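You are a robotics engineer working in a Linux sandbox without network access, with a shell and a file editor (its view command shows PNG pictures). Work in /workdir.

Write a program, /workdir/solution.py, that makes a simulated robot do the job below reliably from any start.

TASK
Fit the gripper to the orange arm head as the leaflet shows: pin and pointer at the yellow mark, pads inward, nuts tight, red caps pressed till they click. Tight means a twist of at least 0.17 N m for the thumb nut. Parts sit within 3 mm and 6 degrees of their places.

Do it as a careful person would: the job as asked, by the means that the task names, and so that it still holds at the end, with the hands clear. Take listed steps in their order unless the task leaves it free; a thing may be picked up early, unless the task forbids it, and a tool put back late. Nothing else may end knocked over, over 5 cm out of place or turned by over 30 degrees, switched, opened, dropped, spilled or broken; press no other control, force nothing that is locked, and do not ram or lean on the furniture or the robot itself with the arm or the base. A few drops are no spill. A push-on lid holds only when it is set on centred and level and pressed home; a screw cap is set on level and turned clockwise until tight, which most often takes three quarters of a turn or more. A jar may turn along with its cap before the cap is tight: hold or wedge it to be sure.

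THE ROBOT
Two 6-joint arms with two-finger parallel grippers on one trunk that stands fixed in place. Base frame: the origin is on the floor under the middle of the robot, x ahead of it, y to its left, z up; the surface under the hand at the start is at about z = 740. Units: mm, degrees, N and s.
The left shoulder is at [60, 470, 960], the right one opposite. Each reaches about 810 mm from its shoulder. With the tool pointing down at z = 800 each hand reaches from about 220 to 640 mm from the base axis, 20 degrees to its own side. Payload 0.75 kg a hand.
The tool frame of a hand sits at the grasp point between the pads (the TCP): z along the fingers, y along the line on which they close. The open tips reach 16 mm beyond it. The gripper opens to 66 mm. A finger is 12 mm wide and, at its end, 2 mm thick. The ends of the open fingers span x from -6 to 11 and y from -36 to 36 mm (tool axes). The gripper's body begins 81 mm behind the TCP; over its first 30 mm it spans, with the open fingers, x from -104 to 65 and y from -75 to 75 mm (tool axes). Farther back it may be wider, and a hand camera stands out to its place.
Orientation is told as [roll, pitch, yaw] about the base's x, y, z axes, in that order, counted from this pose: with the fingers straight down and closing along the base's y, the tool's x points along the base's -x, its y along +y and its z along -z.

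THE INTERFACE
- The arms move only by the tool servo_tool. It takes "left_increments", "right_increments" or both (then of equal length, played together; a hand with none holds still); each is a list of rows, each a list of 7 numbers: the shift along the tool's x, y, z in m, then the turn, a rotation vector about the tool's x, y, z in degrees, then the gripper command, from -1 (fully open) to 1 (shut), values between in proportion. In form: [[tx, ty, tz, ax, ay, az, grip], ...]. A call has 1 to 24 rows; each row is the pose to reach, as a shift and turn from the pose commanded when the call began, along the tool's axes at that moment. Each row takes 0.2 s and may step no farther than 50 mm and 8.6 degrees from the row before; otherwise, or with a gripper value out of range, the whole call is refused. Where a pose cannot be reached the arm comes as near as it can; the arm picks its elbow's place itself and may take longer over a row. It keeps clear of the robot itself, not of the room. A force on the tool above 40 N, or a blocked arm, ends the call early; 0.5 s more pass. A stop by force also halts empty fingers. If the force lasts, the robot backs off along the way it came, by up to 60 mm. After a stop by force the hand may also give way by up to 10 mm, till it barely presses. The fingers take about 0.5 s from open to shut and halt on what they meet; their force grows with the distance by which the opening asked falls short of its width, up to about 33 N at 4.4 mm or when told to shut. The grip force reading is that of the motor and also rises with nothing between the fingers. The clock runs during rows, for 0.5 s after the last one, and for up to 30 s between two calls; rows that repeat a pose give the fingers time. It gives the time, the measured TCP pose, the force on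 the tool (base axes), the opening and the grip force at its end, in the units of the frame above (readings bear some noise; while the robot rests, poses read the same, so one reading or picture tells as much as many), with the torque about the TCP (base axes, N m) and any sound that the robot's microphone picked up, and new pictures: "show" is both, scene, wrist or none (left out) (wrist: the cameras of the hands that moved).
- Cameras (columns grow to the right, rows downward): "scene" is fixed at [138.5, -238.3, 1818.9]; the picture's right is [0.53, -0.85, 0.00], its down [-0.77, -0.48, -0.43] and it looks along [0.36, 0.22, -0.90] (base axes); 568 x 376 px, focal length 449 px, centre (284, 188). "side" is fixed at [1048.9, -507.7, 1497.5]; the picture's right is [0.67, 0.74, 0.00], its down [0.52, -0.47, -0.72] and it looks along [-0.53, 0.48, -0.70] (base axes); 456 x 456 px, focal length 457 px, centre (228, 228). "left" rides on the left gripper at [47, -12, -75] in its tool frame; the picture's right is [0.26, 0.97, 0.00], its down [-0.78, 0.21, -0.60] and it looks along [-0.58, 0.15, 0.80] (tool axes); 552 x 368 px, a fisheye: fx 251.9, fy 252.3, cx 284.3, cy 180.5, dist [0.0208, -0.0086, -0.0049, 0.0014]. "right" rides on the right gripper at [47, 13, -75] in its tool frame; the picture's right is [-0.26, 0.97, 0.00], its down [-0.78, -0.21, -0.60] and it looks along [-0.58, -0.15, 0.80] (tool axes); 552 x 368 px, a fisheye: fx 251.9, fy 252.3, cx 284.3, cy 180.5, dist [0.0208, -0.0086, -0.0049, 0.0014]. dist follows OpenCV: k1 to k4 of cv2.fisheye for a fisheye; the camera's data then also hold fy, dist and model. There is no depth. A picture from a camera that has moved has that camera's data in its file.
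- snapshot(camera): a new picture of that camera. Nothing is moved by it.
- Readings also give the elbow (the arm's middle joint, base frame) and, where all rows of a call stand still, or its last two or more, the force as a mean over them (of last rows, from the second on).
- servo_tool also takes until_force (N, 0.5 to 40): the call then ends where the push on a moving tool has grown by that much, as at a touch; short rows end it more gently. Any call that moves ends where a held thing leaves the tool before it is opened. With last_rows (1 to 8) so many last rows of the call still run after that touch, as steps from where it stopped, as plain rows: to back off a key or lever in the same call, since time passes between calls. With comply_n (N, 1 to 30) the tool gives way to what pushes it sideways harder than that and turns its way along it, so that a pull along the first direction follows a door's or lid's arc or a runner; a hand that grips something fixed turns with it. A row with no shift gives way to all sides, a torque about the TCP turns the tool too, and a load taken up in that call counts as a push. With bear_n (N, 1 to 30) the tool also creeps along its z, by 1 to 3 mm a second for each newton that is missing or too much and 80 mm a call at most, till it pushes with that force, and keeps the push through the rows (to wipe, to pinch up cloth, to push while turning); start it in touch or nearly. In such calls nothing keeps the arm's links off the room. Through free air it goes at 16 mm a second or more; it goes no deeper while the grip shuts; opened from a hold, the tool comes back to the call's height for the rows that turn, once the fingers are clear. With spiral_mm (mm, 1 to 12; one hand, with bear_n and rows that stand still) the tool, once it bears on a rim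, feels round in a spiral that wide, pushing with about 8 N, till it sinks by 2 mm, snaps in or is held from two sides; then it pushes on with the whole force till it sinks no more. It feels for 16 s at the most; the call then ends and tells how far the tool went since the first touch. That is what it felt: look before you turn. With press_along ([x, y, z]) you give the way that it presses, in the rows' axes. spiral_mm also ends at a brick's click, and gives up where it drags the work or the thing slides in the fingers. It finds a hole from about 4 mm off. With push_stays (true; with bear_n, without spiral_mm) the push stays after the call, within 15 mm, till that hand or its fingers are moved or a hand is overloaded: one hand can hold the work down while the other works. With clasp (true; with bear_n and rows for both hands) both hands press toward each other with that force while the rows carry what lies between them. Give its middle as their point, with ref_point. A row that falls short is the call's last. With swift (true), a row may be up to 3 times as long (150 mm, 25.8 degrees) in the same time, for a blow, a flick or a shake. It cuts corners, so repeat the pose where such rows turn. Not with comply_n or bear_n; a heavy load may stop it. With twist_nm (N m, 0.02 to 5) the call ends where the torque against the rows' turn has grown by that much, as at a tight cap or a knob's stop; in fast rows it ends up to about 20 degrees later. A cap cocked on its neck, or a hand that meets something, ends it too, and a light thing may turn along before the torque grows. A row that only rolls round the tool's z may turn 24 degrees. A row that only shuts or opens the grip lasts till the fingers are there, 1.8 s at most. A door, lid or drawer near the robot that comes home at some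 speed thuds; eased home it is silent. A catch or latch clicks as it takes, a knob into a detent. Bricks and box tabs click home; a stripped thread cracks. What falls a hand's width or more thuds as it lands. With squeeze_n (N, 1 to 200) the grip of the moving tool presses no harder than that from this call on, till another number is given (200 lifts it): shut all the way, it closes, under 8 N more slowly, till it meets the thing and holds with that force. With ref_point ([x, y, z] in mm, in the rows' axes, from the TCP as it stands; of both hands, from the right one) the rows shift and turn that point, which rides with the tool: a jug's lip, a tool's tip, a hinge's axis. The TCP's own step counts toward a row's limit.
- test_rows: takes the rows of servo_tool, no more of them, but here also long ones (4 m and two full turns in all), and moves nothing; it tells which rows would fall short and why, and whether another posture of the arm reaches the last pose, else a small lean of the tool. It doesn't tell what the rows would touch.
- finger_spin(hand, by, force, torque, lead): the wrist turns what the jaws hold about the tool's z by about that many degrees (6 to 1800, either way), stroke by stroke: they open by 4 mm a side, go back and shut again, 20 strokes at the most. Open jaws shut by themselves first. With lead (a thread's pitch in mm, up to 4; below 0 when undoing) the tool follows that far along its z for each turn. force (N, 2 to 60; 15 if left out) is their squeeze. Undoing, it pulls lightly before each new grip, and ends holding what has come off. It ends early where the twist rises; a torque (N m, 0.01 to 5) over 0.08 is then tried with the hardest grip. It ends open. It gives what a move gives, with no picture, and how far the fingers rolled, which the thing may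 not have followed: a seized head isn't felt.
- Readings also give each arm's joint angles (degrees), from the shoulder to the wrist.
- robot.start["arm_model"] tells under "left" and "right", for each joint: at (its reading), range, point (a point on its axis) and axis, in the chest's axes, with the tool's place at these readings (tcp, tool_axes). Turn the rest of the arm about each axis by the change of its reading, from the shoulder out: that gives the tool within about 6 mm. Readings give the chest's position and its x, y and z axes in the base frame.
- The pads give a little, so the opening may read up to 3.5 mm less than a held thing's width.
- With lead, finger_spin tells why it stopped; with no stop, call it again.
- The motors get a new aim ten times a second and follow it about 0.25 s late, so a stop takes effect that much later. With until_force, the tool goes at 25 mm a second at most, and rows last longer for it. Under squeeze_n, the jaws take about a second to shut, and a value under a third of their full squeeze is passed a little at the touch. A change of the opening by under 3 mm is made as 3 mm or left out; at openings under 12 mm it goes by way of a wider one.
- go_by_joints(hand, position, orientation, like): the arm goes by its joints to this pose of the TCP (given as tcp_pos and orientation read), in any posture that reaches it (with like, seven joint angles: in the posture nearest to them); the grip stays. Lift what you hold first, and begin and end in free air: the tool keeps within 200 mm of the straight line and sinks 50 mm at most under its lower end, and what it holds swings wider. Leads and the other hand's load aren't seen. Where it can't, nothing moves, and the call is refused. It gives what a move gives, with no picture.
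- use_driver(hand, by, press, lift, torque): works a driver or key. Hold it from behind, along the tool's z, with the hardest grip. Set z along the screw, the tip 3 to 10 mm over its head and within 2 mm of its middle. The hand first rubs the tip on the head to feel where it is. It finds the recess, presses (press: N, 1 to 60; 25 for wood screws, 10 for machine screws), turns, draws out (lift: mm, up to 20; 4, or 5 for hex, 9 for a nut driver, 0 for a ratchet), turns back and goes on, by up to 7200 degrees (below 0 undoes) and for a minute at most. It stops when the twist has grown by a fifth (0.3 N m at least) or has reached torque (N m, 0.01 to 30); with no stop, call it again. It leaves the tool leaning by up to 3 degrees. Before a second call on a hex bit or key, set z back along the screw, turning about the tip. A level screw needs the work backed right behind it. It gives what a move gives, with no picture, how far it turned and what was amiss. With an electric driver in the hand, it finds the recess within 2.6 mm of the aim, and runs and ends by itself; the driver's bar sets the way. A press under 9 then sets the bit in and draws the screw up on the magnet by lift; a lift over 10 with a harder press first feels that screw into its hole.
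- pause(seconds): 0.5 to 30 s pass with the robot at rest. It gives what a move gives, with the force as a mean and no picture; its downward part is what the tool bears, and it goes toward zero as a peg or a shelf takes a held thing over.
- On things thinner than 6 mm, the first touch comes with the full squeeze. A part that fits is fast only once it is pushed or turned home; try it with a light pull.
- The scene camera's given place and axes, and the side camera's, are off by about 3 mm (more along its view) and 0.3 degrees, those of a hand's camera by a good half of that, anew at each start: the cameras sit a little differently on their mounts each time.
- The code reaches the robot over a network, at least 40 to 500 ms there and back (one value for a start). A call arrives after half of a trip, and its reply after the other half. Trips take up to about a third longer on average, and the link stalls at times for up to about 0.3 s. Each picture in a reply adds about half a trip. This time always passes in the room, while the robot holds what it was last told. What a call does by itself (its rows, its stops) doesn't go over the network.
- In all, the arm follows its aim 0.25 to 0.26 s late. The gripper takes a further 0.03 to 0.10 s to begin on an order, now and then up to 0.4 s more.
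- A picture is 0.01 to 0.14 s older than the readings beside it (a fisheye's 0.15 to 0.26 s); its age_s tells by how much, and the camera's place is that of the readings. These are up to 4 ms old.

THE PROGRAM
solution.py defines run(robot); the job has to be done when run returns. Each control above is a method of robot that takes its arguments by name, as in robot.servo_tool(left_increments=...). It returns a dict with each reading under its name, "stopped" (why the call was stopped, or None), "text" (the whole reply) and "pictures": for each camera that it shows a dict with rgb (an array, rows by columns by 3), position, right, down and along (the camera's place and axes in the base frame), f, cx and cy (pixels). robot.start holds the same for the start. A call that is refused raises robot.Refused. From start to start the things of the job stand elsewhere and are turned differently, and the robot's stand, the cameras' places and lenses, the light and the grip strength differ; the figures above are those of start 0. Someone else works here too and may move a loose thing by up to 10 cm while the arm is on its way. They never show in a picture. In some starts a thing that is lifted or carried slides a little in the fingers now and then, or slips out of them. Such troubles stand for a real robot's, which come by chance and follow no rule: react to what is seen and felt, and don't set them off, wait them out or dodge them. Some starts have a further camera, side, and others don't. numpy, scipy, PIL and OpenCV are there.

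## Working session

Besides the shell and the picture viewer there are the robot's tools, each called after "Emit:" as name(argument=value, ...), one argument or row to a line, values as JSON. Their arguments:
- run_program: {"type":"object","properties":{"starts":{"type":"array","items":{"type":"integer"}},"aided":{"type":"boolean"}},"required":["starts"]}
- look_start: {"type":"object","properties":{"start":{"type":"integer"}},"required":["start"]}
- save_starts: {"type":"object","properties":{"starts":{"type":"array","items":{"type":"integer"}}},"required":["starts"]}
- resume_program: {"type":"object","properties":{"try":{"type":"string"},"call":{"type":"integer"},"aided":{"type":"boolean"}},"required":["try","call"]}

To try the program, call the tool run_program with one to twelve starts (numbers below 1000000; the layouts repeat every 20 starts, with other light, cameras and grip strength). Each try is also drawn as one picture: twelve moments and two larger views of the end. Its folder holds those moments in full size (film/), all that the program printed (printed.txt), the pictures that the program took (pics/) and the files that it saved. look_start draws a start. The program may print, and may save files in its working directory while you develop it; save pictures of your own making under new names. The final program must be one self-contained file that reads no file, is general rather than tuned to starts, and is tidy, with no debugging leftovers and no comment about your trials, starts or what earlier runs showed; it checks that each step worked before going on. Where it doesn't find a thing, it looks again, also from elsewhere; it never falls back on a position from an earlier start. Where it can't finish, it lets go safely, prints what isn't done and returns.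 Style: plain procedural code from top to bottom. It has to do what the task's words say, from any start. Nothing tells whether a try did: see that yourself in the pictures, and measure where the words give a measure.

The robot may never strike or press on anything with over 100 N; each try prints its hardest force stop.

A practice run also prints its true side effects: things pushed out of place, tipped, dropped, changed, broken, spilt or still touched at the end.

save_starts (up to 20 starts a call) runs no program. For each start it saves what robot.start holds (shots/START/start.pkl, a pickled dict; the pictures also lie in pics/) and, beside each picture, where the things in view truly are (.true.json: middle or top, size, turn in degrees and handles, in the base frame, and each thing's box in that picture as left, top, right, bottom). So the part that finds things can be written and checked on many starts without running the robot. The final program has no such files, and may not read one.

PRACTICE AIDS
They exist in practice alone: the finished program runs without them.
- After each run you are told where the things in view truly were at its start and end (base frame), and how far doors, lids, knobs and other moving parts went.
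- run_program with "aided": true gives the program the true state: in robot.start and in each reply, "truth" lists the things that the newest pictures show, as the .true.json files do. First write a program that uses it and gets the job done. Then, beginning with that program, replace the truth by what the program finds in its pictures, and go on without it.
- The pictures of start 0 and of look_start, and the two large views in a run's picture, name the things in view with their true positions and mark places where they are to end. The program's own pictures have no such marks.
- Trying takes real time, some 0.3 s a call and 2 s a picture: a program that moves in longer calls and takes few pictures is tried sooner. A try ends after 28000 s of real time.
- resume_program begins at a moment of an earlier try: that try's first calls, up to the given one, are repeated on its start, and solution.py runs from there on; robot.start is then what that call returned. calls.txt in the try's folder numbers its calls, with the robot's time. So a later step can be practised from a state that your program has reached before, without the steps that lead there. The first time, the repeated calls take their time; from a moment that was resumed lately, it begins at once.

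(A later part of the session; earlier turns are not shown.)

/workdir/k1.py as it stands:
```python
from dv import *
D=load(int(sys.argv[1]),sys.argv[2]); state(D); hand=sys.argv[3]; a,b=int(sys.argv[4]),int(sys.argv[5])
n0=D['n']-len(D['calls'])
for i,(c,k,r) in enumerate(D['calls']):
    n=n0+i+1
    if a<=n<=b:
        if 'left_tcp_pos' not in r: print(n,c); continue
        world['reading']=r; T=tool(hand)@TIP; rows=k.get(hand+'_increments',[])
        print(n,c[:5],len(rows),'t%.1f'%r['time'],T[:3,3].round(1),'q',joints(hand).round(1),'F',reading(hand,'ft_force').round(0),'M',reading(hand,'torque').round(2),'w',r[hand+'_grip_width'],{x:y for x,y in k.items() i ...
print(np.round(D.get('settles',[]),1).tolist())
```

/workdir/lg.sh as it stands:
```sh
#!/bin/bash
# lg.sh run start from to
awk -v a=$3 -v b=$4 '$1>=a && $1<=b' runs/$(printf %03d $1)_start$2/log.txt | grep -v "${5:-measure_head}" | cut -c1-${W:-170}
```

```bash
cd /workdir && ./lg.sh 29 162 145 167; export OMP_NUM_THREADS=1; python k1.py 29 162 left 150 164 | cut -c1-150 | head -15; ./lg.sh 29 166 175 215 | grep -v locate; grep -H "choose ==== body" runs/02[579]_*/log.txt | sed 's/runs.//;s/.log.txt//;s/choose ==== body//' | awk '{for(i=1;i<=NF;i++) if($i~/^cost/){c=substr($i,5)+0; if(c>9.5) print}}' | cut -c1-150
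```

```text
 146 locate v31 0.85 [-0.   0.1 -0.1] e [0.92 0.91 0.91 0.43] c [0.51 0.51 0.51 0.54] TRUE 490 20 846 y-90 t0
 149 note_parts v32 bo0.78(737,329)
 149 choose ==== body <737.2 329.4 739.0 y172.4 t0.0> left lean30 cost17.9 RELAY<463.5 292.6 740.0 y30.0 t0.0> t327
 154 part v33 0.80 [ 0.8  0.2  0.5  0.   0.  -0. ] TRUE 730 330 774 y173 t0
 161 lift over1.9 -> 1.5 [-0.8  0.2 28.9]
 162 load v34 f0.00 (tight 0.23 wide 0.71) [ 0.3  0.9  0.2 -0.  17.2 -0. ] w31.7 t17.0 TRUE 739 330 796 y172 t17
 166 DROP body <731.3 328.5 865.9 y169.3 t18.3>
166 Trying again: injected drop
150 servo 1 t332.5 [651.4 349.6 882.1] q [11.4 37.1 69.2  0.3 48.5 -0.2] F [2. 1. 0.] M [-0.01 -0.02  0.05] w 47.7 {}  
151 servo 6 t334.6 [709.1 331.3 769.8] q [12.9 57.1 55.2 -4.2 38.2  7.7] F [-8.  3.  2.] M [-0.03  0.08 -0.01] w 47.7 {}  
152 servo 2 t335.9 [705.9 331.1 766.9] q [12.9 56.7 56.6 -3.9 37.3  7.6] F [ 9. -4. -2.] M [0.   0.06 0.04] w 47.7 {}  
153 servo 2 t337.2 [709.3 332.4 768.4] q [12.8 56.6 56.8 -4.4 36.2  7.9] F [ 1. -0.  0.] M [0.03 0.11 0.01] w 47.7 {}  
154 snapshot
155 servo 2 t339.4 [708.1 334.2 766. ] q [12.6 56.8 56.6 -4.1 36.6  7.4] F [-8.  2.  1.] M [ 0.02  0.01 -0.05] w 47.7 {}  
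156 servo 2 t340.7 [709.5 334.5 766.6] q [12.6 57.2 55.8 -4.4 37.3  7.9] F [-8.  3.  1.] M [ 0.04 -0.05  0.01] w 47.7 {}  
157 servo 2 t342.0 [709.8 333.5 766.4] q [12.6 57.2 55.8 -4.1 37.   7.9] F [-1. -0.  2.] M [ 0.02  0.09 -0.01] w 47.7 {}  
158 servo 1 t343.0 [709.8 333.3 766.2] q [12.6 57.2 55.9 -4.1 36.9  7.9] F [-1.  0.  2.] M [0.09 0.07 0.01] w 47.7 {}  
159 servo 6 t345.1 [709.7 334.2 742.7] q [12.7 59.7 55.6 -4.8 34.7  8.4] F [-7.  1.  3.] M [0.06 0.1  0.05] w 47.7 {}  
160 servo 4 t347.0 [710.4 334.1 742.6] q [12.6 59.9 55.3 -4.8 34.8  8.2] F [-3.  1.  2.] M [-0.18  0.16 -0.09] w 31.7 {}  
161 servo 6 t349.2 [709.6 334.4 771.5] q [12.7 56.6 56.1 -4.8 37.4  7.9] F [ 4. -1. -8.] M [0.02 0.09 0.03] w 31.7 {}  
162 snapshot
163 servo 9 t354.0 [706.3 332.8 878.1] q [12.7 48.6 50.  -2.7 52.5  2.4] F [-9.  2. -5.] M [ 0.01 -0.03  0.02] w 31.7 {}  
164 servo 2 t355.3 [695.6 334.4 876.9] q [12.3 47.8 50.8 -0.9 55.  -5.4] F [ 3. -2.  0.] M [-0.04 -0.04  0.02] w 36.9 {}  
 175 note_parts v39 bo0.75(710,301)
175 Trying again: no hand can take and fit the body
 178 note_parts v40 bo0.74(710,301)
 178 choose ==== body <710.9 301.6 739.0 y166.8 t0.0> left lean24 cost18.9 RELAY<541.5 242.4 740.0 y-150.0 t0.0> t385
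 181 part v41 0.81 [ 2.2 -0.1 -0.5  0.  -0.  -0.2] TRUE 701 305 774 y167 t0
 188 lift over0.7 -> 0.8 [ 2.5 -0.3 32.3]
 189 load v42 f0.00 (tight 0.63 wide 0.78) [-1.3  1.2 -0.7  0.4  1.9  0.2] w31.9 t1.5 TRUE 707 304 809 y167 t0
 191 load v43 f0.00 (tight 0.79 wide 0.78) [ 0.1  0.1 -0.1 -0.  -0.  -0.1] w31.9 t0.6 TRUE 528 239 793 y-149 t0
 194 lower 6.0 () -> 6.7 xy[-0.5  0.5]
 195 lower -2.0 (1.5,) -> -0.3 xy[-0.9  1.7]
 198 part v44 0.86 [ 2.7 -1.2 -1.1  0.   0.   0.1] TRUE 534 239 774 y-149 t0
 201 note_parts v45 bo0.77(543,240)
 201 choose ==== body <543.2 240.8 739.8 y-149.9 t0.0> left lean36 cost9.3  t431
 205 part v46 0.79 [ 1.   0.  -0.5 -0.  -0.   0. ] TRUE 534 239 774 y-149 t0
 212 lift over0.0 -> 0.0 [ 1.7 -0.6 33.1]
 213 load v47 f0.00 (tight 0.63 wide 0.64) [ 0.2  0.9 -0.6  0.1 -0.1  0.2] w41.8 t0.5 TRUE 537 239 808 y-149 t1
025_start125: 144  <696.0 221.6 738.7 y106.9 t0.0> left lean42 cost11.5 RELAY<492.6 381.5 740.0 y-60.0 t0.0> t260
025_start133: 185  <623.9 236.8 738.9 y30.2 t0.0> left lean48 cost14.5  t333
025_start135: 164  <633.6 273.2 739.8 y155.4 t0.0> left lean6 cost15.7 RELAY<550.0 217.0 740.0 y180.0 t0.0> t326
025_start135: 176  <646.0 268.1 739.7 y154.4 t0.0> left lean24 cost16.5 RELAY<550.0 217.0 740.0 y180.0 t0.0> t344
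025_start135: 190  <620.7 295.6 739.8 y157.1 t0.0> left lean-12 cost11.3 RELAY<552.6 301.5 740.0 y-60.0 t0.0> t365
025_start137: 166  <716.5 281.2 739.7 y147.1 t0.0> left lean-24 cost17.1 RELAY<450.0 403.0 740.0 y0.0 t0.0> t320
025_start137: 180  <716.5 281.0 739.9 y147.0 t0.0> left lean24 cost17.2 RELAY<551.5 357.4 740.0 y-150.0 t0.0> t349
025_start138: 181  <641.2 133.2 739.1 y19.3 t0.0> left lean-36 cost23.8 RELAY<412.6 298.5 740.0 y-120.0 t0.0> t308
025_start138: 207  <413.1 297.7 739.2 y-120.3 t0.0> left lean0 cost21.5 RELAY<452.6 158.5 740.0 y-120.0 t0.0> t352
025_start138: 233  <452.3 158.7 739.0 y-119.9 t0.0> right lean42 cost17.5  t393
027_start140: 147  <696.1 275.3 740.0 y88.1 t0.0> left lean-30 cost11.8 RELAY<482.6 231.5 740.0 y-60.0 t0.0> t277
027_start144: 172  <631.2 227.4 739.5 y85.1 t0.0> left lean18 cost10.9 RELAY<538.5 227.4 740.0 y150.0 t0.0> t329
027_start145: 142  <695.7 223.2 739.1 y106.8 t0.0> left lean48 cost13.2 RELAY<408.0 290.0 740.0 y-90.0 t0.0> t258
027_start150: 156  <697.4 215.3 738.8 y167.3 t0.0> left lean-24 cost17.4 RELAY<481.5 352.6 740.0 y-30.0 t0.0> t284
027_start153: 177  <622.6 236.9 738.9 y30.0 t0.0> left lean18 cost12.9 RELAY<390.0 128.0 740.0 y-0.0 t0.0> t398
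027_start153: 203  <390.7 128.8 739.3 y0.1 t0.0> right lean42 cost10.5  t454
027_start155: 156  <634.8 273.8 740.0 y155.7 t0.0> left lean24 cost17.1 RELAY<541.5 242.4 740.0 y-150.0 t0.0> t285
027_start157: 150  <717.7 282.4 739.5 y147.0 t0.0> left lean-30 cost17.3 RELAY<465.0 383.0 740.0 y0.0 t0.0> t279
027_start158: 184  <642.3 131.3 739.6 y19.0 t0.0> left lean-48 cost13.3 RELAY<375.0 68.0 740.0 y0.0 t0.0> t321
029_start160: 227  <696.7 273.9 739.9 y88.1 t0.0> left lean-30 cost11.8 RELAY<482.6 231.5 740.0 y-60.0 t0.0> t440
029_start160: 251  <698.9 271.0 740.0 y92.0 t0.0> left lean36 cost12.3 RELAY<541.5 247.6 740.0 y-30.0 t0.0> t486
029_start161: 163  <646.7 262.8 739.8 y23.4 t0.0> left lean24 cost10.8  t357
029_start162: 149  <737.2 329.4 739.0 y172.4 t0.0> left lean30 cost17.9 RELAY<463.5 292.6 740.0 y30.0 t0.0> t327
029_start164: 196  <631.2 229.4 739.4 y85.2 t0.0> left lean18 cost10.9 RELAY<523.5 242.4 740.0 y150.0 t0.0> t446
029_start165: 216  <695.9 222.5 738.8 y106.9 t0.0> left lean54 cost13.3 RELAY<408.0 290.0 740.0 y-90.0 t0.0> t471
029_start166: 141  <636.2 251.2 739.2 y20.3 t0.0> left lean24 cost10.9  t288
029_start166: 178  <710.9 301.6 739.0 y166.8 t0.0> left lean24 cost18.9 RELAY<541.5 242.4 740.0 y-150.0 t0.0> t385
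029_start170: 177  <699.0 215.7 738.6 y167.0 t0.0> left lean-30 cost17.6 RELAY<420.0 338.0 740.0 y0.0 t0.0> t344
```

```bash
cd /workdir; ls; wc -l src/*.py; cat b.sh; cat src/f_job.py
```

```text
__pycache__
an1.py
b.sh
c1.py
c2.py
c3.py
c4.py
c5.py
dev.py
drops.pkl
dv.py
e1.py
e1.txt
e2.py
e3.py
e4.py
e5.py
e6.py
e7.py
e8.py
exp
g1.py
g10.py
g2.py
g3.py
g4.py
g5.py
g6.py
g7.py
g8.py
g9.py
geo.py
head.pkl
headposes.pkl
heads.pkl
inhand.pkl
j1.py
j2.py
j3.py
j4.py
k1.py
k2.py
k3.py
l1.py
lg.sh
lib.py
m1.py
m1a.txt
m1b.txt
m2.py
m3.py
mk.py
mk2.py
mont.py
o1.py
p1.py
p2.py
p3.py
p4.py
p5.py
pics
plot.py
q1.py
q2.py
q3.py
q4.py
q5.py
r1.py
runs
s1.py
s2.py
s3.py
s4.py
shots
slide0.pkl
slide1.pkl
smoke.py
solution.py
src
src_022
src_025
src_027
start0
sub.py
tab.pkl
v1.py
v2.py
v3.py
v4.py
v5.py
v6.py
view
x1.py
x2.py
x3.py
x4.py
x5.py
x6.py
x7.py
y1.py
y2.py
y3.py
y4.py
y5.py
y6.py
y7.py
y8.py
y9.py
z1.py
z1a.txt
z1b.txt
z2.py
z3.py
z3.txt
z4.py
z5.py
z6.py
  123 src/a_geometry.py
  228 src/b_shapes.py
  330 src/c_vision.py
  363 src/d_motion.py
  211 src/e_plan.py
  534 src/f_job.py
 1789 total
#!/bin/bash
cd /workdir; cat src/*.py > lib.py; if [ -n "$1" ]; then cat lib.py exp/tail.py exp/blob.py exp/$1.py > solution.py; else cp lib.py solution.py; fi; python -m py_compile solution.py
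# ---------------------------------------------------------------- measuring close by

def measure_head(view, seat, others=()):
    """The head's pose as this view shows it, surest near this seat."""
    head = world["head"]
    return fit_edges(view, head_model(), head, (2, 2, 1.5, 0.4, 0.4, 0.5), (6, 4, 3, 2, 1.5, 1), others, head @ seat)[1]


def locate(view, kind, near, heights=(0,)):
    """Look for a part at about this pose on the head, or at one of these heights straight above it.

    Gives how well it shows, its pose on the head, and the head's pose.
    """
    model, options = model_of(kind, near), []
    head = measure_head(view, near, solids_of(kind, world["head"] @ near))
    solids, spread = placed(head_model(), head), (0.25, 0.25, 3) if len(heights) > 1 else (2, 2, 0.2)
    for height in heights:
        found, T, _ = fit_edges(view, model, head @ raised(near, height), (*spread, 0.3, 0.3, 1), (5, 3, 2, 1.5, 1), solids)
        colours = match_colours(view, model, T, 0.5, solids, ground=None)[0]
        score = found * min(colours / 0.55, 1) * (1 if height == heights[0] else 0.9)
        options.append((score, inv(head) @ T, head))
    return max(options, key=lambda option: option[0])


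def inspect(hand, kind, seat, heights):
    """Look at a seat from where the hand is and, till the part shows clearly there, from other places. Gives as locate."""
    best = locate(look(hand), kind, seat, heights)
    if best[0] < 0.68:
        for stand in vantages(hand, kind, world["head"] @ seat, 50 + SIZES[kind], obstacles())[:3]:
            best = max(best, locate(look_from(hand, stand), kind, seat, heights), key=lambda option: option[0])
            if best[0] >= 0.68:
                break
    return best


def measure_loose(view, part):
    """Measure a loose part from close by; on the head, against the head. Gives a score, its pose, and its pose in this view."""
    kind, solids = part["kind"], obstacles(part)
    if part["ground"] != "table":
        score, T, head = locate(view, kind, inv(world["head"]) @ part["pose"])
        return score, world["head"] @ T, head @ T
    score, T = measure_part(view, kind, part["pose"], solids)
    spread = (4, 4, 2, 0.01, 0.01, 0.01 if spins_freely(kind, T) else 3)
    return score, T, fit_edges(view, model_of(kind, T), T, spread, (2, 1.5, 1, 1), solids, pose(middle_of(kind, T)))[1]


def holding(hand):
    load = arms[hand]["load"]
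    return load is not None and abs(reading(hand, "grip_width") - load["width"] + 1) < 4.5


def measure_load(hand, view):
    """Measure where the held part sits between the fingers. It counts as having slid only where that fits clearly better."""
    load = arms[hand]["load"]
    if not holding(hand):
        raise Trouble(f"the {load['kind']} is not between the fingers")
    model, T, tip, solids = MODELS[load["kind"]], view["tool"] @ load["pose"], view["tool"] @ TIP, head_solids()
    down = -tip[2, :3] * [1, 0, 1] / norm(tip[2, [0, 2]])
    slides = [pose(down * way, (0, angle, 0)) for way in (0, 4, 8, 12) for angle in (0, -7, 7)]
    slides += [pose(turn=(0, angle, 0)) for angle in (-16, 16, -28, 28, -42, 42)] + [pose((4, 0, 0)), pose((-4, 0, 0)), pose((0, 0, -5))]
    fits = [fit_edges(view, model, T, (1, 1, 1, 0.2, 0.2, 0.3), (4, 3, 2, 1.5, 1, 1), solids, tip)]
    fits += [fit_edges(view, model, tip @ slide @ inv(tip) @ T, (3, 1, 3, 1, 6, 1), (5, 3, 2, 1.5, 1), solids, tip) for slide in slides]
    scores = [found * np.sqrt(match_colours(view, model, fit, 0.5, solids, None)[0]) - 0.004 * norm(difference(fit, T)[3:])
              for found, fit, _ in fits]
    scores[0] += 0.12
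    load["pose"] = inv(view["tool"]) @ fits[np.argmax(scores)][1]


# ---------------------------------------------------------------- taking a part and setting it down

def examine(hand, part):
    """Look at a part that may have fallen over from several sides, to tell how it rests. Tells whether it is there."""
    kind, solids = part["kind"], obstacles(part)
    views = [look_from(hand, stand) for stand in vantages(hand, kind, part["pose"], 50, solids)[:3]]
    score, T = tell_rest(views[::-1], kind, middle_of(kind, part["pose"]), solids, part["ground"]) if views else (1, part["pose"])
    part.update(dict(pose=T) if score > 0.55 else dict(sure=0))
    return score > 0.55


def choose(kind, seat):
    """The part of this kind that is easiest to fit, freshly seen from close by, and its next move."""
    for part in world["loose"]:
        part["fresh"] = False
    for attempt in range(9):
        world["loose"] = [part for part in world["loose"] if part["sure"] > 0.2]
        search(kind, 1, 8)
        if not known(kind):
            break
        options = [(part, plan(part, seat)) for part in known(kind)]
        part, move = min(options, key=lambda option: option[1]["cost"] - 1.5 * option[0]["fresh"] - 5 * option[0]["sure"])
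        hand = move["hand"]
        stands = vantages(hand, kind, part["pose"], 75 + 0.7 * SIZES[kind], obstacles(part))
        near = part["fresh"] and norm(tool(hand)[:3, 3] - part["pose"][:3, 3]) < 250
        if stands and part["ground"] == "table" and not near:
            note_parts(look_from(hand, stands[attempt // 2 % len(stands)]))
            continue
        if kind in world["fallen"] and kind in FALLEN and part["ground"]:
            if not examine(hand, part):
                continue
            move = plan(part, seat)
        if np.isfinite(move["cost"]):
            return part, move
        part["sure"] -= 0.2
        raise Trouble(f"no hand can take and fit the {kind}")
    raise Trouble(f"the {kind} was not found")


def standoff(stand, shape, solids):
    """How far from its grip the open hand waits: above it or, where it comes from the side, behind it."""
    if stand[2, 2] > -0.55:
        return np.array([0, 0, 8]) - 28 * stand[:3, 2]
    return np.array([0, 0, next((z for z in (26, 40, 54) if clearance(raised(stand, z - 4), shape, solids) > 6), 66)])


def take(part, move):
    """Measure the part from close by, grip it and lift it."""
    hand, grasp, kind = move["hand"], move["grasp"], part["kind"]
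    part["pose"], opening = move["start"] @ inv(grasp["tool"]), max(gap(grasp, part["ground"]), grasp["width"] + 4)
    away = standoff(move["start"], hand_points(max(opening, 32)), obstacles(part))
    grip(hand, max(opening, 32), 1)
    travel(hand, within_reach(hand, pose(away) @ move["start"]))
    settle(hand, within_reach(hand, pose(away) @ move["start"]), within=2, tries=2)
    score, found, T = measure_loose(look(hand), part)
    if score < 0.55 or norm(middle_of(kind, T) - middle_of(kind, part["pose"])) > 14 or abs(difference(T, part["pose"])[5]) > 15:
        part["sure"] -= 0.3
        raise Trouble(f"the {kind} is not where it was seen")
    part["pose"], stand, back = found, T @ grasp["tool"], away / norm(away)
    settle(hand, within_reach(hand, pose(away - 4 * back) @ stand), within=1, tries=3)
    grip(hand, opening, 1)
    glide(hand, stand, 4, free=False)
    if (tool(hand) - stand)[:3, 3] @ back < 7:
        settle(hand, stand, within=1.1, tries=3)
    if (tool(hand) - stand)[:3, 3] @ back > 4:
        glide(hand, pose(away) @ stand)
        raise Trouble(f"the fingers did not get round the {kind}")
    grip(hand, 0, 4)
    held = inv(tool(hand)) @ T
    held[1, 3] = inv(grasp["tool"])[1, 3] + OFF_CENTRE
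    arms[hand]["load"] = dict(grasp, kind=kind, pose=pose(held[:3, 3], twist(inv(grasp["tool"]))[3:]))
    if not holding(hand):
        let_go(hand, part["ground"])
        world["fallen"].add(kind)
        raise Trouble(f"the fingers missed the {kind}")
    world["loose"] = [other for other in world["loose"] if other is not part]
    lift(hand, 30 if part["ground"] else DEPTH[kind] + 12)
    measure_load(hand, look(hand))


def lift(hand, height):
    """Lift what the hand has gripped. A heavy part on the table is first drawn nearer, till the shoulder can lift it."""
    load, solids, start = arms[hand]["load"], obstacles(), tool(hand)
    shape, inward = hand_points(load["width"], load), -wrist_reach(hand, start) * [1, 1, 0] / norm(wrist_reach(hand, start)[:2])
    if overload(hand, start, load["kind"]) > 2.5:
        ways = [[raised(pose(carried(pose(turn=(0, 0, turn)), way * inward)) @ start, 4) for way in range(0, 81, 10)] for turn in range(-60, 61, 15)]
        clear = [T for way in ways for T in itertools.takewhile(lambda T: clearance(T, shape, solids) > 2, way)]
        glide(hand, min(clear, key=lambda T: overload(hand, T, load["kind"]) + norm((T - start)[:3, 3]) / 20, default=start), 5)
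    glide(hand, raised(tool(hand), height), 6)
    if (tool(hand) - start)[2, 3] < 8:
        let_down(hand)
        raise Trouble(f"the {load['kind']} does not come up")


def height_above(hand, place):
    return (tool(hand) @ arms[hand]["load"]["pose"] - place)[2, 3]


def lower(hand, place, height, push=None):
    """Take the held part to this height above its place, and push down there. Gives the height that it has got to.

    The arm only moves up or down. The wrist, which has the least friction, makes up for what the part is off to the side.
    Without a push, the move is taken to end in free air.
    """
    start, level = tool(hand), [0, 1, 5]
    held = start @ arms[hand]["load"]["pose"]
    miss, J = difference(raised(place, height), held), jacobian(hand, joints(hand), held[:3, 3])[:, 3:]
    trim = 0.7 * np.linalg.solve(J[level].T @ J[level] + 0.4 * np.eye(3), J[level].T @ miss[level])
    path = [q + np.r_[0, 0, 0, trim] for q in straight(hand, start, raised(start, miss[2] - J[2] @ trim), 2.0)]
    forces = list(np.linspace(0, push, 4 + int(push / 4))) if push else []
    follow(hand, path + path[-1:] * len(forces), push is None, [0] * len(path) + forces)
    if not holding(hand):
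        raise Trouble(f"the {arms[hand]['load']['kind']} has left the fingers")
    return height_above(hand, place)


def let_go(hand, ground=None):
    """Open the fingers a little and draw them back."""
    load = arms[hand]["load"]
    grip(hand, max(gap(load, ground), load["width"] + 2.5), 3)
    arms[hand]["load"] = None
    glide(hand, raised(tool(hand) @ pose((0, 0, -40)), 8), 6)


def let_down(hand):
    """Lower the held part till it rests on whatever lies below, let go of it, and look for it anew."""
    load, solids, start = arms[hand]["load"], obstacles(), tool(hand)
    shape = hand_points(load["width"], load)
    depth = next(depth for depth in itertools.count(0, 2) if clearance(raised(start, -depth), shape, solids) < 1)
    glide(hand, raised(start, -depth), 6, free=False)
    let_go(hand, "table")
    recover(hand, load["kind"])


def set_down(hand, place, ground):
    """Set the held part down at this pose, on the table or on the flange, and see that it stays so."""
    load = arms[hand]["load"]
    travel(hand, raised(place, 20) @ inv(load["pose"]))
    measure_load(hand, look(hand))
    settle(hand, raised(place, 14) @ inv(load["pose"]), load["pose"], 1.5, 2)
    lower(hand, place, 6)
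    if lower(hand, place, -2, 1.5) > 6:
        lower(hand, place, 40, 0)
        raise Trouble(f"something is in the way of the {load['kind']}")
    let_go(hand, ground)
    part = dict(kind=load["kind"], pose=place, ground=ground, sure=0.75)
    score, found, _ = measure_loose(look(hand), part)
    world["loose"].append(dict(part, pose=found) if score > 0.55 else part)
    if score <= 0.55:
        world["fallen"].add(load["kind"])


def put_aside(hand):
    """Set the held part down on a free spot, upright if it can be, or else where it is."""
    load, solids = arms[hand]["load"], obstacles()
    kind, grasp = load["kind"], dict(load, tool=inv(load["pose"]))
    for rests, height in itertools.product(([np.eye(4)], FALLEN.get(kind, [])), (0, 2.5, 5)):
        options = [(*best_stand(hand, kind, dict(place, pose=raised(place["pose"], height)), grasp, solids), place["ground"])
                   for place in free_places(kind, rests, solids)]
        cost, stand, ground = min(options, key=lambda option: option[0], default=(np.inf, None, None))
        if np.isfinite(cost) and holding(hand):
            try:
                return set_down(hand, raised(stand @ load["pose"], -height), ground)
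            except Trouble as trouble:
                print(f"Trying elsewhere: {trouble}")
    let_down(hand)


# ---------------------------------------------------------------- fitting a part

def sight_seat(hand, seat):
    """Measure the held part and the head in one picture. Gives the seat's pose."""
    load, view = arms[hand]["load"], look(hand)
    measure_load(hand, view)
    held = view["tool"] @ load["pose"]
    place = measure_head(view, seat, placed(MODELS[load["kind"]], held)) @ seat
    if load["kind"] in ROUND:
        load["pose"] = load["pose"] @ pose(turn=(0, 0, yaw_of(inv(held) @ place)))
    return place


def align(hand, seat):
    """Hold the part just above its seat, by sight. Gives the seat's pose as seen from there."""
    load = arms[hand]["load"]
    place, height = world["head"] @ seat, DEPTH[load["kind"]] + HOVER
    for _ in range(4):
        stand = place @ inv(load["pose"])
        if norm(wrist_reach(hand, raised(stand, height))) > 603 or clearance(stand, hand_points(load["width"] - 2), head_solids()) < -2.5:
            raise Trouble(f"the {load['kind']} cannot be fitted as it is held")
        if off_centre(hand, place) > 8:
            travel(hand, raised(stand, height + 8))
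        settle(hand, raised(stand, height), load["pose"], 1.8, 3)
        place = sight_seat(hand, seat)
        miss = twist(inv(raised(place, height)) @ tool(hand) @ load["pose"])
        if norm(miss[:2]) < 4 and norm(miss[3:]) < 2:
            settle(hand, raised(place, height - 1) @ inv(load["pose"]), load["pose"], 1.6, 2)
            return place
    raise Trouble(f"the {load['kind']} does not come to rest over its seat")


def off_centre(hand, place):
    return norm((tool(hand) @ arms[hand]["load"]["pose"] - place)[:2, 3])


def enter(hand, place):
    """Lower the held part onto its seat and push lightly. Tells whether it has gone in; a nut, whether its thread has taken."""
    kind = arms[hand]["load"]["kind"]
    depth = DEPTH[kind]
    for _ in range(3):
        lower(hand, place, min(height_above(hand, place) - 0.5, depth + 3))
        if off_centre(hand, place) < 1 or height_above(hand, place) < depth + 2:
            break
    if height_above(hand, place) > depth + 8 or off_centre(hand, place) > 4:
        return False
    height = lower(hand, place, depth - 2, 2.5)
    if kind == "nut":
        return off_centre(hand, place) < 1.7 and start_thread(hand, place)
    if height > depth - 4.5 and off_centre(hand, place) < 3.5:
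        height = lower(hand, place, height - 1.5, 4)
    return height < depth - 4 and off_centre(hand, place) < 3.5


def slide_home(hand, place):
    """Take a part that has gone in down to its seat, pushing a little harder where it sticks. Tells whether it got there."""
    height, push = height_above(hand, place), 2
    while height > 1.5 and push < 9 and off_centre(hand, place) < 4.5:
        before, height = height, lower(hand, place, max(height - 9, -1), push)
        push += 2 * (before - height < 1.5)
    return abs(lower(hand, place, height, 0)) < 4 and off_centre(hand, place) < 4.5


def insert(hand, seat):
    """Put the held part into its seat; a nut only onto its stud. Where it lands on the rim, lift it and try again nearby."""
    kind, world["clicked"] = arms[hand]["load"]["kind"], False
    for aim in [(0, 0)] * 3 + [(1, 0), (-1, 0), (0, 1), (0, -1), (0, 0), (-1.6, -1), (1.6, 1), (1.6, -1), (-1.6, 1)]:
        place = pose((*aim, 0)) @ align(hand, seat)
        if enter(hand, place) and (kind == "nut" or slide_home(hand, place)):
            return
        lower(hand, tool(hand) @ arms[hand]["load"]["pose"], DEPTH[kind] + HOVER - height_above(hand, place), 0)
    raise Trouble(f"the {kind} does not go into its seat")


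# ---------------------------------------------------------------- turning a nut
# The tool leans, so it swings round the stud's axis, stroke by stroke. Once the nut is tight, the fingers slip over its
# twelve corners, and the twist rises and falls every 30 degrees.

PITCH = 1.25
TIGHT = 0.17 + 0.11  # N m: the twist asked for, and what the joints' friction adds to the reading


def turn(hand, place, angle, push=0.0):
    """Swing the tool clockwise round the stud, following the thread. Gives the twist that it holds at the end."""
    T, axis = tool(hand), pose(place[:3, 3])
    poses = [axis @ pose((0, 0, -step * PITCH / 360), (0, 0, -step)) @ inv(axis) @ T for step in range(8, angle + 1, 8)]
    follow(hand, [backward(hand, within_reach(hand, T, 603)) for T in poses], False, push)
    return reading(hand, "torque")[2]


def start_thread(hand, place):
    """Give the held nut its first turn, and try it with a light pull. Tells whether it stays on its stud."""
    turn(hand, place, FIRST_TURN, 2)
    start = tool(hand)
    glide(hand, raised(start, 4), 2, free=False, push=-3)
    if (tool(hand) - start)[2, 3] > 2.5 and holding(hand):
        return False
    glide(hand, start, free=False)
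    return True


def longest_stroke(hand, place):
    """The tool's yaws and its lean for the longest clockwise stroke that this hand can make on a nut."""
    heading = np.degrees(np.arctan2(*(place[:3, 3] - shoulder(hand))[1::-1]))
    solids, shape, best = obstacles(), hand_points(34), ([], 0)
    for lean in (0, 8, 16, 24, 31, 38):
        yaws = []
        for yaw in np.arange(heading + 88, heading - 89, -8):
            T = tool_at(place[:3, 3] + [0, 0, 12], yaw, lean)
            yaws = yaws + [yaw] if strain(hand, raised(T, DEPTH["nut"])) < 6 and clearance(T, shape, solids) > 1.5 else []
            if len(yaws) > len(best[0]) + 2 * (lean > 16):
                best = (yaws, lean)
    return best


def tighten(seat):
    """Screw down the nut that stands on this stud till it takes the twist asked for."""
    strokes = {hand: longest_stroke(hand, world["head"] @ seat) for hand in HANDS}
    hand = max(HANDS, key=lambda hand: len(strokes[hand][0]))
    yaws, lean = strokes[hand]
    stroke = 8 * (len(yaws) - 1)
    if stroke < 40:
        raise Trouble("no hand can turn the nut")
    above = tool_at((world["head"] @ seat)[:3, 3] + [0, 0, 48], yaws[len(yaws) // 2], lean)
    grip(hand, 34, 1)
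    travel(hand, above)
    score, nut, head = locate(look(hand), "nut", seat, (7, 3.5, 0))
    place, left = (head, np.clip((nut - seat)[2, 3], 0, 8)) if score > 0.55 else (world["head"], 7)
    place, way, tight = place @ seat, yaws[len(yaws) // 2::-1], False
    glide(hand, tool_at(place[:3, 3] + [0, 0, 12 + left], way[0], lean), 5)
    while not tight and left > -4:
        poses = [tool_at(place[:3, 3] + [0, 0, 12 + max(left, 0)], yaw, lean) for yaw in way]
        follow(hand, [backward(hand, T) for T in poses])
        settle(hand, poses[-1], within=1.5, tries=2)
        grip(hand, 0, 3)
        if abs(reading(hand, "grip_width") - 23) > 3:
            break
        twists = [turn(hand, place, 8) for _ in range(4 if left < 2 else 0)]
        tight = max(twists, default=0) > TIGHT
        turn(hand, place, min(stroke - 8 * len(twists), 32 if tight else stroke), 2 if left > 6 else 0)
        grip(hand, 34, 2)
        left, way = left - stroke * PITCH / 360, yaws[::-1]
    grip(hand, 34, 1)
    glide(hand, raised(tool(hand), 40), 6)
    score, nut, _ = inspect(hand, "nut", seat, (0, 3.5, 7))
    if not tight or score < 0.55 or (nut - seat)[2, 3] > 2:
        raise Trouble("the nut is not tight")


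# ---------------------------------------------------------------- pressing a cap

def press_cap(seat):
    """Press the cap that stands on this post with the shut fingertips, ever harder, till it clicks."""
    if world["clicked"]:
        return
    place, solids = dict(pose=raised(world["head"] @ seat, -3), ground=None), [dict(s, margin=1.5) for s in head_solids()]
    ways = [dict(tool=tool_at((0, 0, 17), 0, lean) @ pose((-4.9, 0, 0)), width=0, lean=lean) for lean in range(12, 73, 6)]
    cost, stand, hand = min(((*best_stand(hand, "cap", place, way, solids), hand) for hand in HANDS for way in ways),
                            key=lambda option: option[0])
    if not np.isfinite(cost):
        raise Trouble("no hand can press the cap")
    wait = pose(standoff(stand, hand_points(0), solids) + [0, 0, 6]) @ stand
    grip(hand, 0, 3)
    travel(hand, wait)
    score, cap, head = locate(look(hand), "cap", seat, (1, 4, 7))
    if score > 0.55:
        stand = raised(head @ inv(world["head"]) @ stand, 3 + np.clip((cap - seat)[2, 3], 0, 8))
        glide(hand, raised(stand, 8), 5)
        settle(hand, raised(stand, 6), within=1.2, tries=3)
        glide(hand, stand, 2, free=False)
        for force in (6, 11, 16, 21, 25):
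            if not world["clicked"]:
                follow(hand, [backward(hand, raised(stand, -1))] * 4, False, np.linspace(force - 4, force, 4))
        glide(hand, raised(stand, 8), 2)
        glide(hand, wait, 5)
    score, cap, _ = inspect(hand, "cap", seat, (0, 4, 8))
    if score < 0.55 and not world["clicked"]:
        recover(hand, "cap")
        persist(bring, "cap", seat)
    if not world["clicked"] or score < 0.55 or (cap - seat)[2, 3] > 3:
        raise Trouble("the cap has not clicked home")


# ---------------------------------------------------------------- the job

def check_seat(hand, kind, seat):
    """See that the part which this hand has just left sits in its seat; a nut only on its stud."""
    score, T, _ = inspect(hand, kind, seat, (7, 3.5) if kind == "nut" else np.arange(0, DEPTH[kind] + 2, 4))
    if score < 0.55:
        recover(hand, kind)
        raise Trouble(f"the {kind} does not show in its seat")
    if kind not in ("nut", "cap") and norm((T - seat)[:3, 3]) > 3.5:
        world["loose"].append(dict(kind=kind, pose=world["head"] @ T, ground=None, sure=1.0))
        raise Trouble(f"the {kind} is not down in its seat")


def bring(kind, seat):
    """Take a part of this kind to its seat, by way of other places if need be."""
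    for world["detours"] in range(6):
        part, move = choose(kind, seat)
        hand, place = move["hand"], move["end"] @ inv(move["grasp"]["tool"])
        world["tried"].append((hand, move["grasp"]["lean"]))
        take(part, move)
        if move["ground"]:
            set_down(hand, place, move["ground"])
            world["tried"].pop()
            continue
        try:
            insert(hand, inv(world["head"]) @ place)
        except Trouble:
            if holding(hand) or off_centre(hand, place) > 10:
                raise
        let_go(hand)
        return check_seat(hand, kind, seat)
    raise Trouble(f"the {kind} does not get to its seat")


def free_hands():
    """After a step that did not work: set down what the hands still hold, and look for what they have lost."""
    for hand in HANDS:
        load = arms[hand]["load"]
        if holding(hand):
            put_aside(hand)
        elif load:
            arms[hand]["load"] = None
            recover(hand, load["kind"])


def persist(step, *arguments, tries=3):
    """Do a step, and do it again where it does not work."""
    for attempt in range(1, tries + 1):
        try:
            free_hands()
            return step(*arguments)
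        except (Trouble, world["robot"].Refused) as trouble:
            if attempt == tries:
                raise Trouble(trouble)
            print(f"Trying again: {trouble}")


def begin(robot):
    world.update(robot=robot, reading=robot.start, greens={}, head=None, fitted=[], loose=[], fallen=set(), walls=[],
                 searches=1, clicked=False)
    for hand in HANDS:
        mount = pose((47.15, -12.5 * SIDE[hand], -75.4), twist(inv(read_pose(hand)) @ camera_pose(robot.start["pictures"][hand]))[3:])
        arms[hand] = {"given mount": mount, "mount": mount, "offsets": np.zeros(6), "load": None, "opening": 66.0}
    for hand in HANDS:
        take_over(hand)


def survey():
    """Find the head, calibrate both arms on it, and map the table and the parts."""
    views = [look("scene")]
    score, head = find_head(views[0])
    for hand in HANDS:
        if score < 0.5:
            score, head = best_of([(score, head)] + [find_head(view) for view in overview(hand, 1)])
    if score < 0.5:
        raise Trouble("the arm head was not found")
    world.update(head=head, sightings=[], calibration=np.r_[head[:3, 3], yaw_of(head), np.zeros(24)])
    world["first guess"] = world["calibration"].copy()
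    for hand in HANDS:
        calibrate(hand)
        views += overview(hand, 0)
    world["table"], world["walls"] = map_table(views, head_solids())
    for view in views[1:]:
        note_parts(view)


def fit_part(kind, seat):
    world["tried"] = []
    persist(bring, kind, seat, tries=7)
    if kind in ("nut", "cap"):
        persist(tighten if kind == "nut" else press_cap, seat)
    world["fitted"].append((kind, seat))


def withdraw(hand):
    """Set down what this hand holds, and take it to its rest."""
    if holding(hand):
        put_aside(hand)
    arms[hand]["load"] = None
    park(hand)


def run(robot):
    begin(robot)
    try:
        persist(survey)
        for kind, seat in STEPS:
            fit_part(kind, seat)
    except Trouble as trouble:
        print(f"Not done: {', '.join(kinds_left())} ({trouble})")
    for hand in HANDS:
        try:
            withdraw(hand)
        except (Trouble, robot.Refused) as trouble:
            print(f"The {hand} hand is not at its rest ({trouble})")
```

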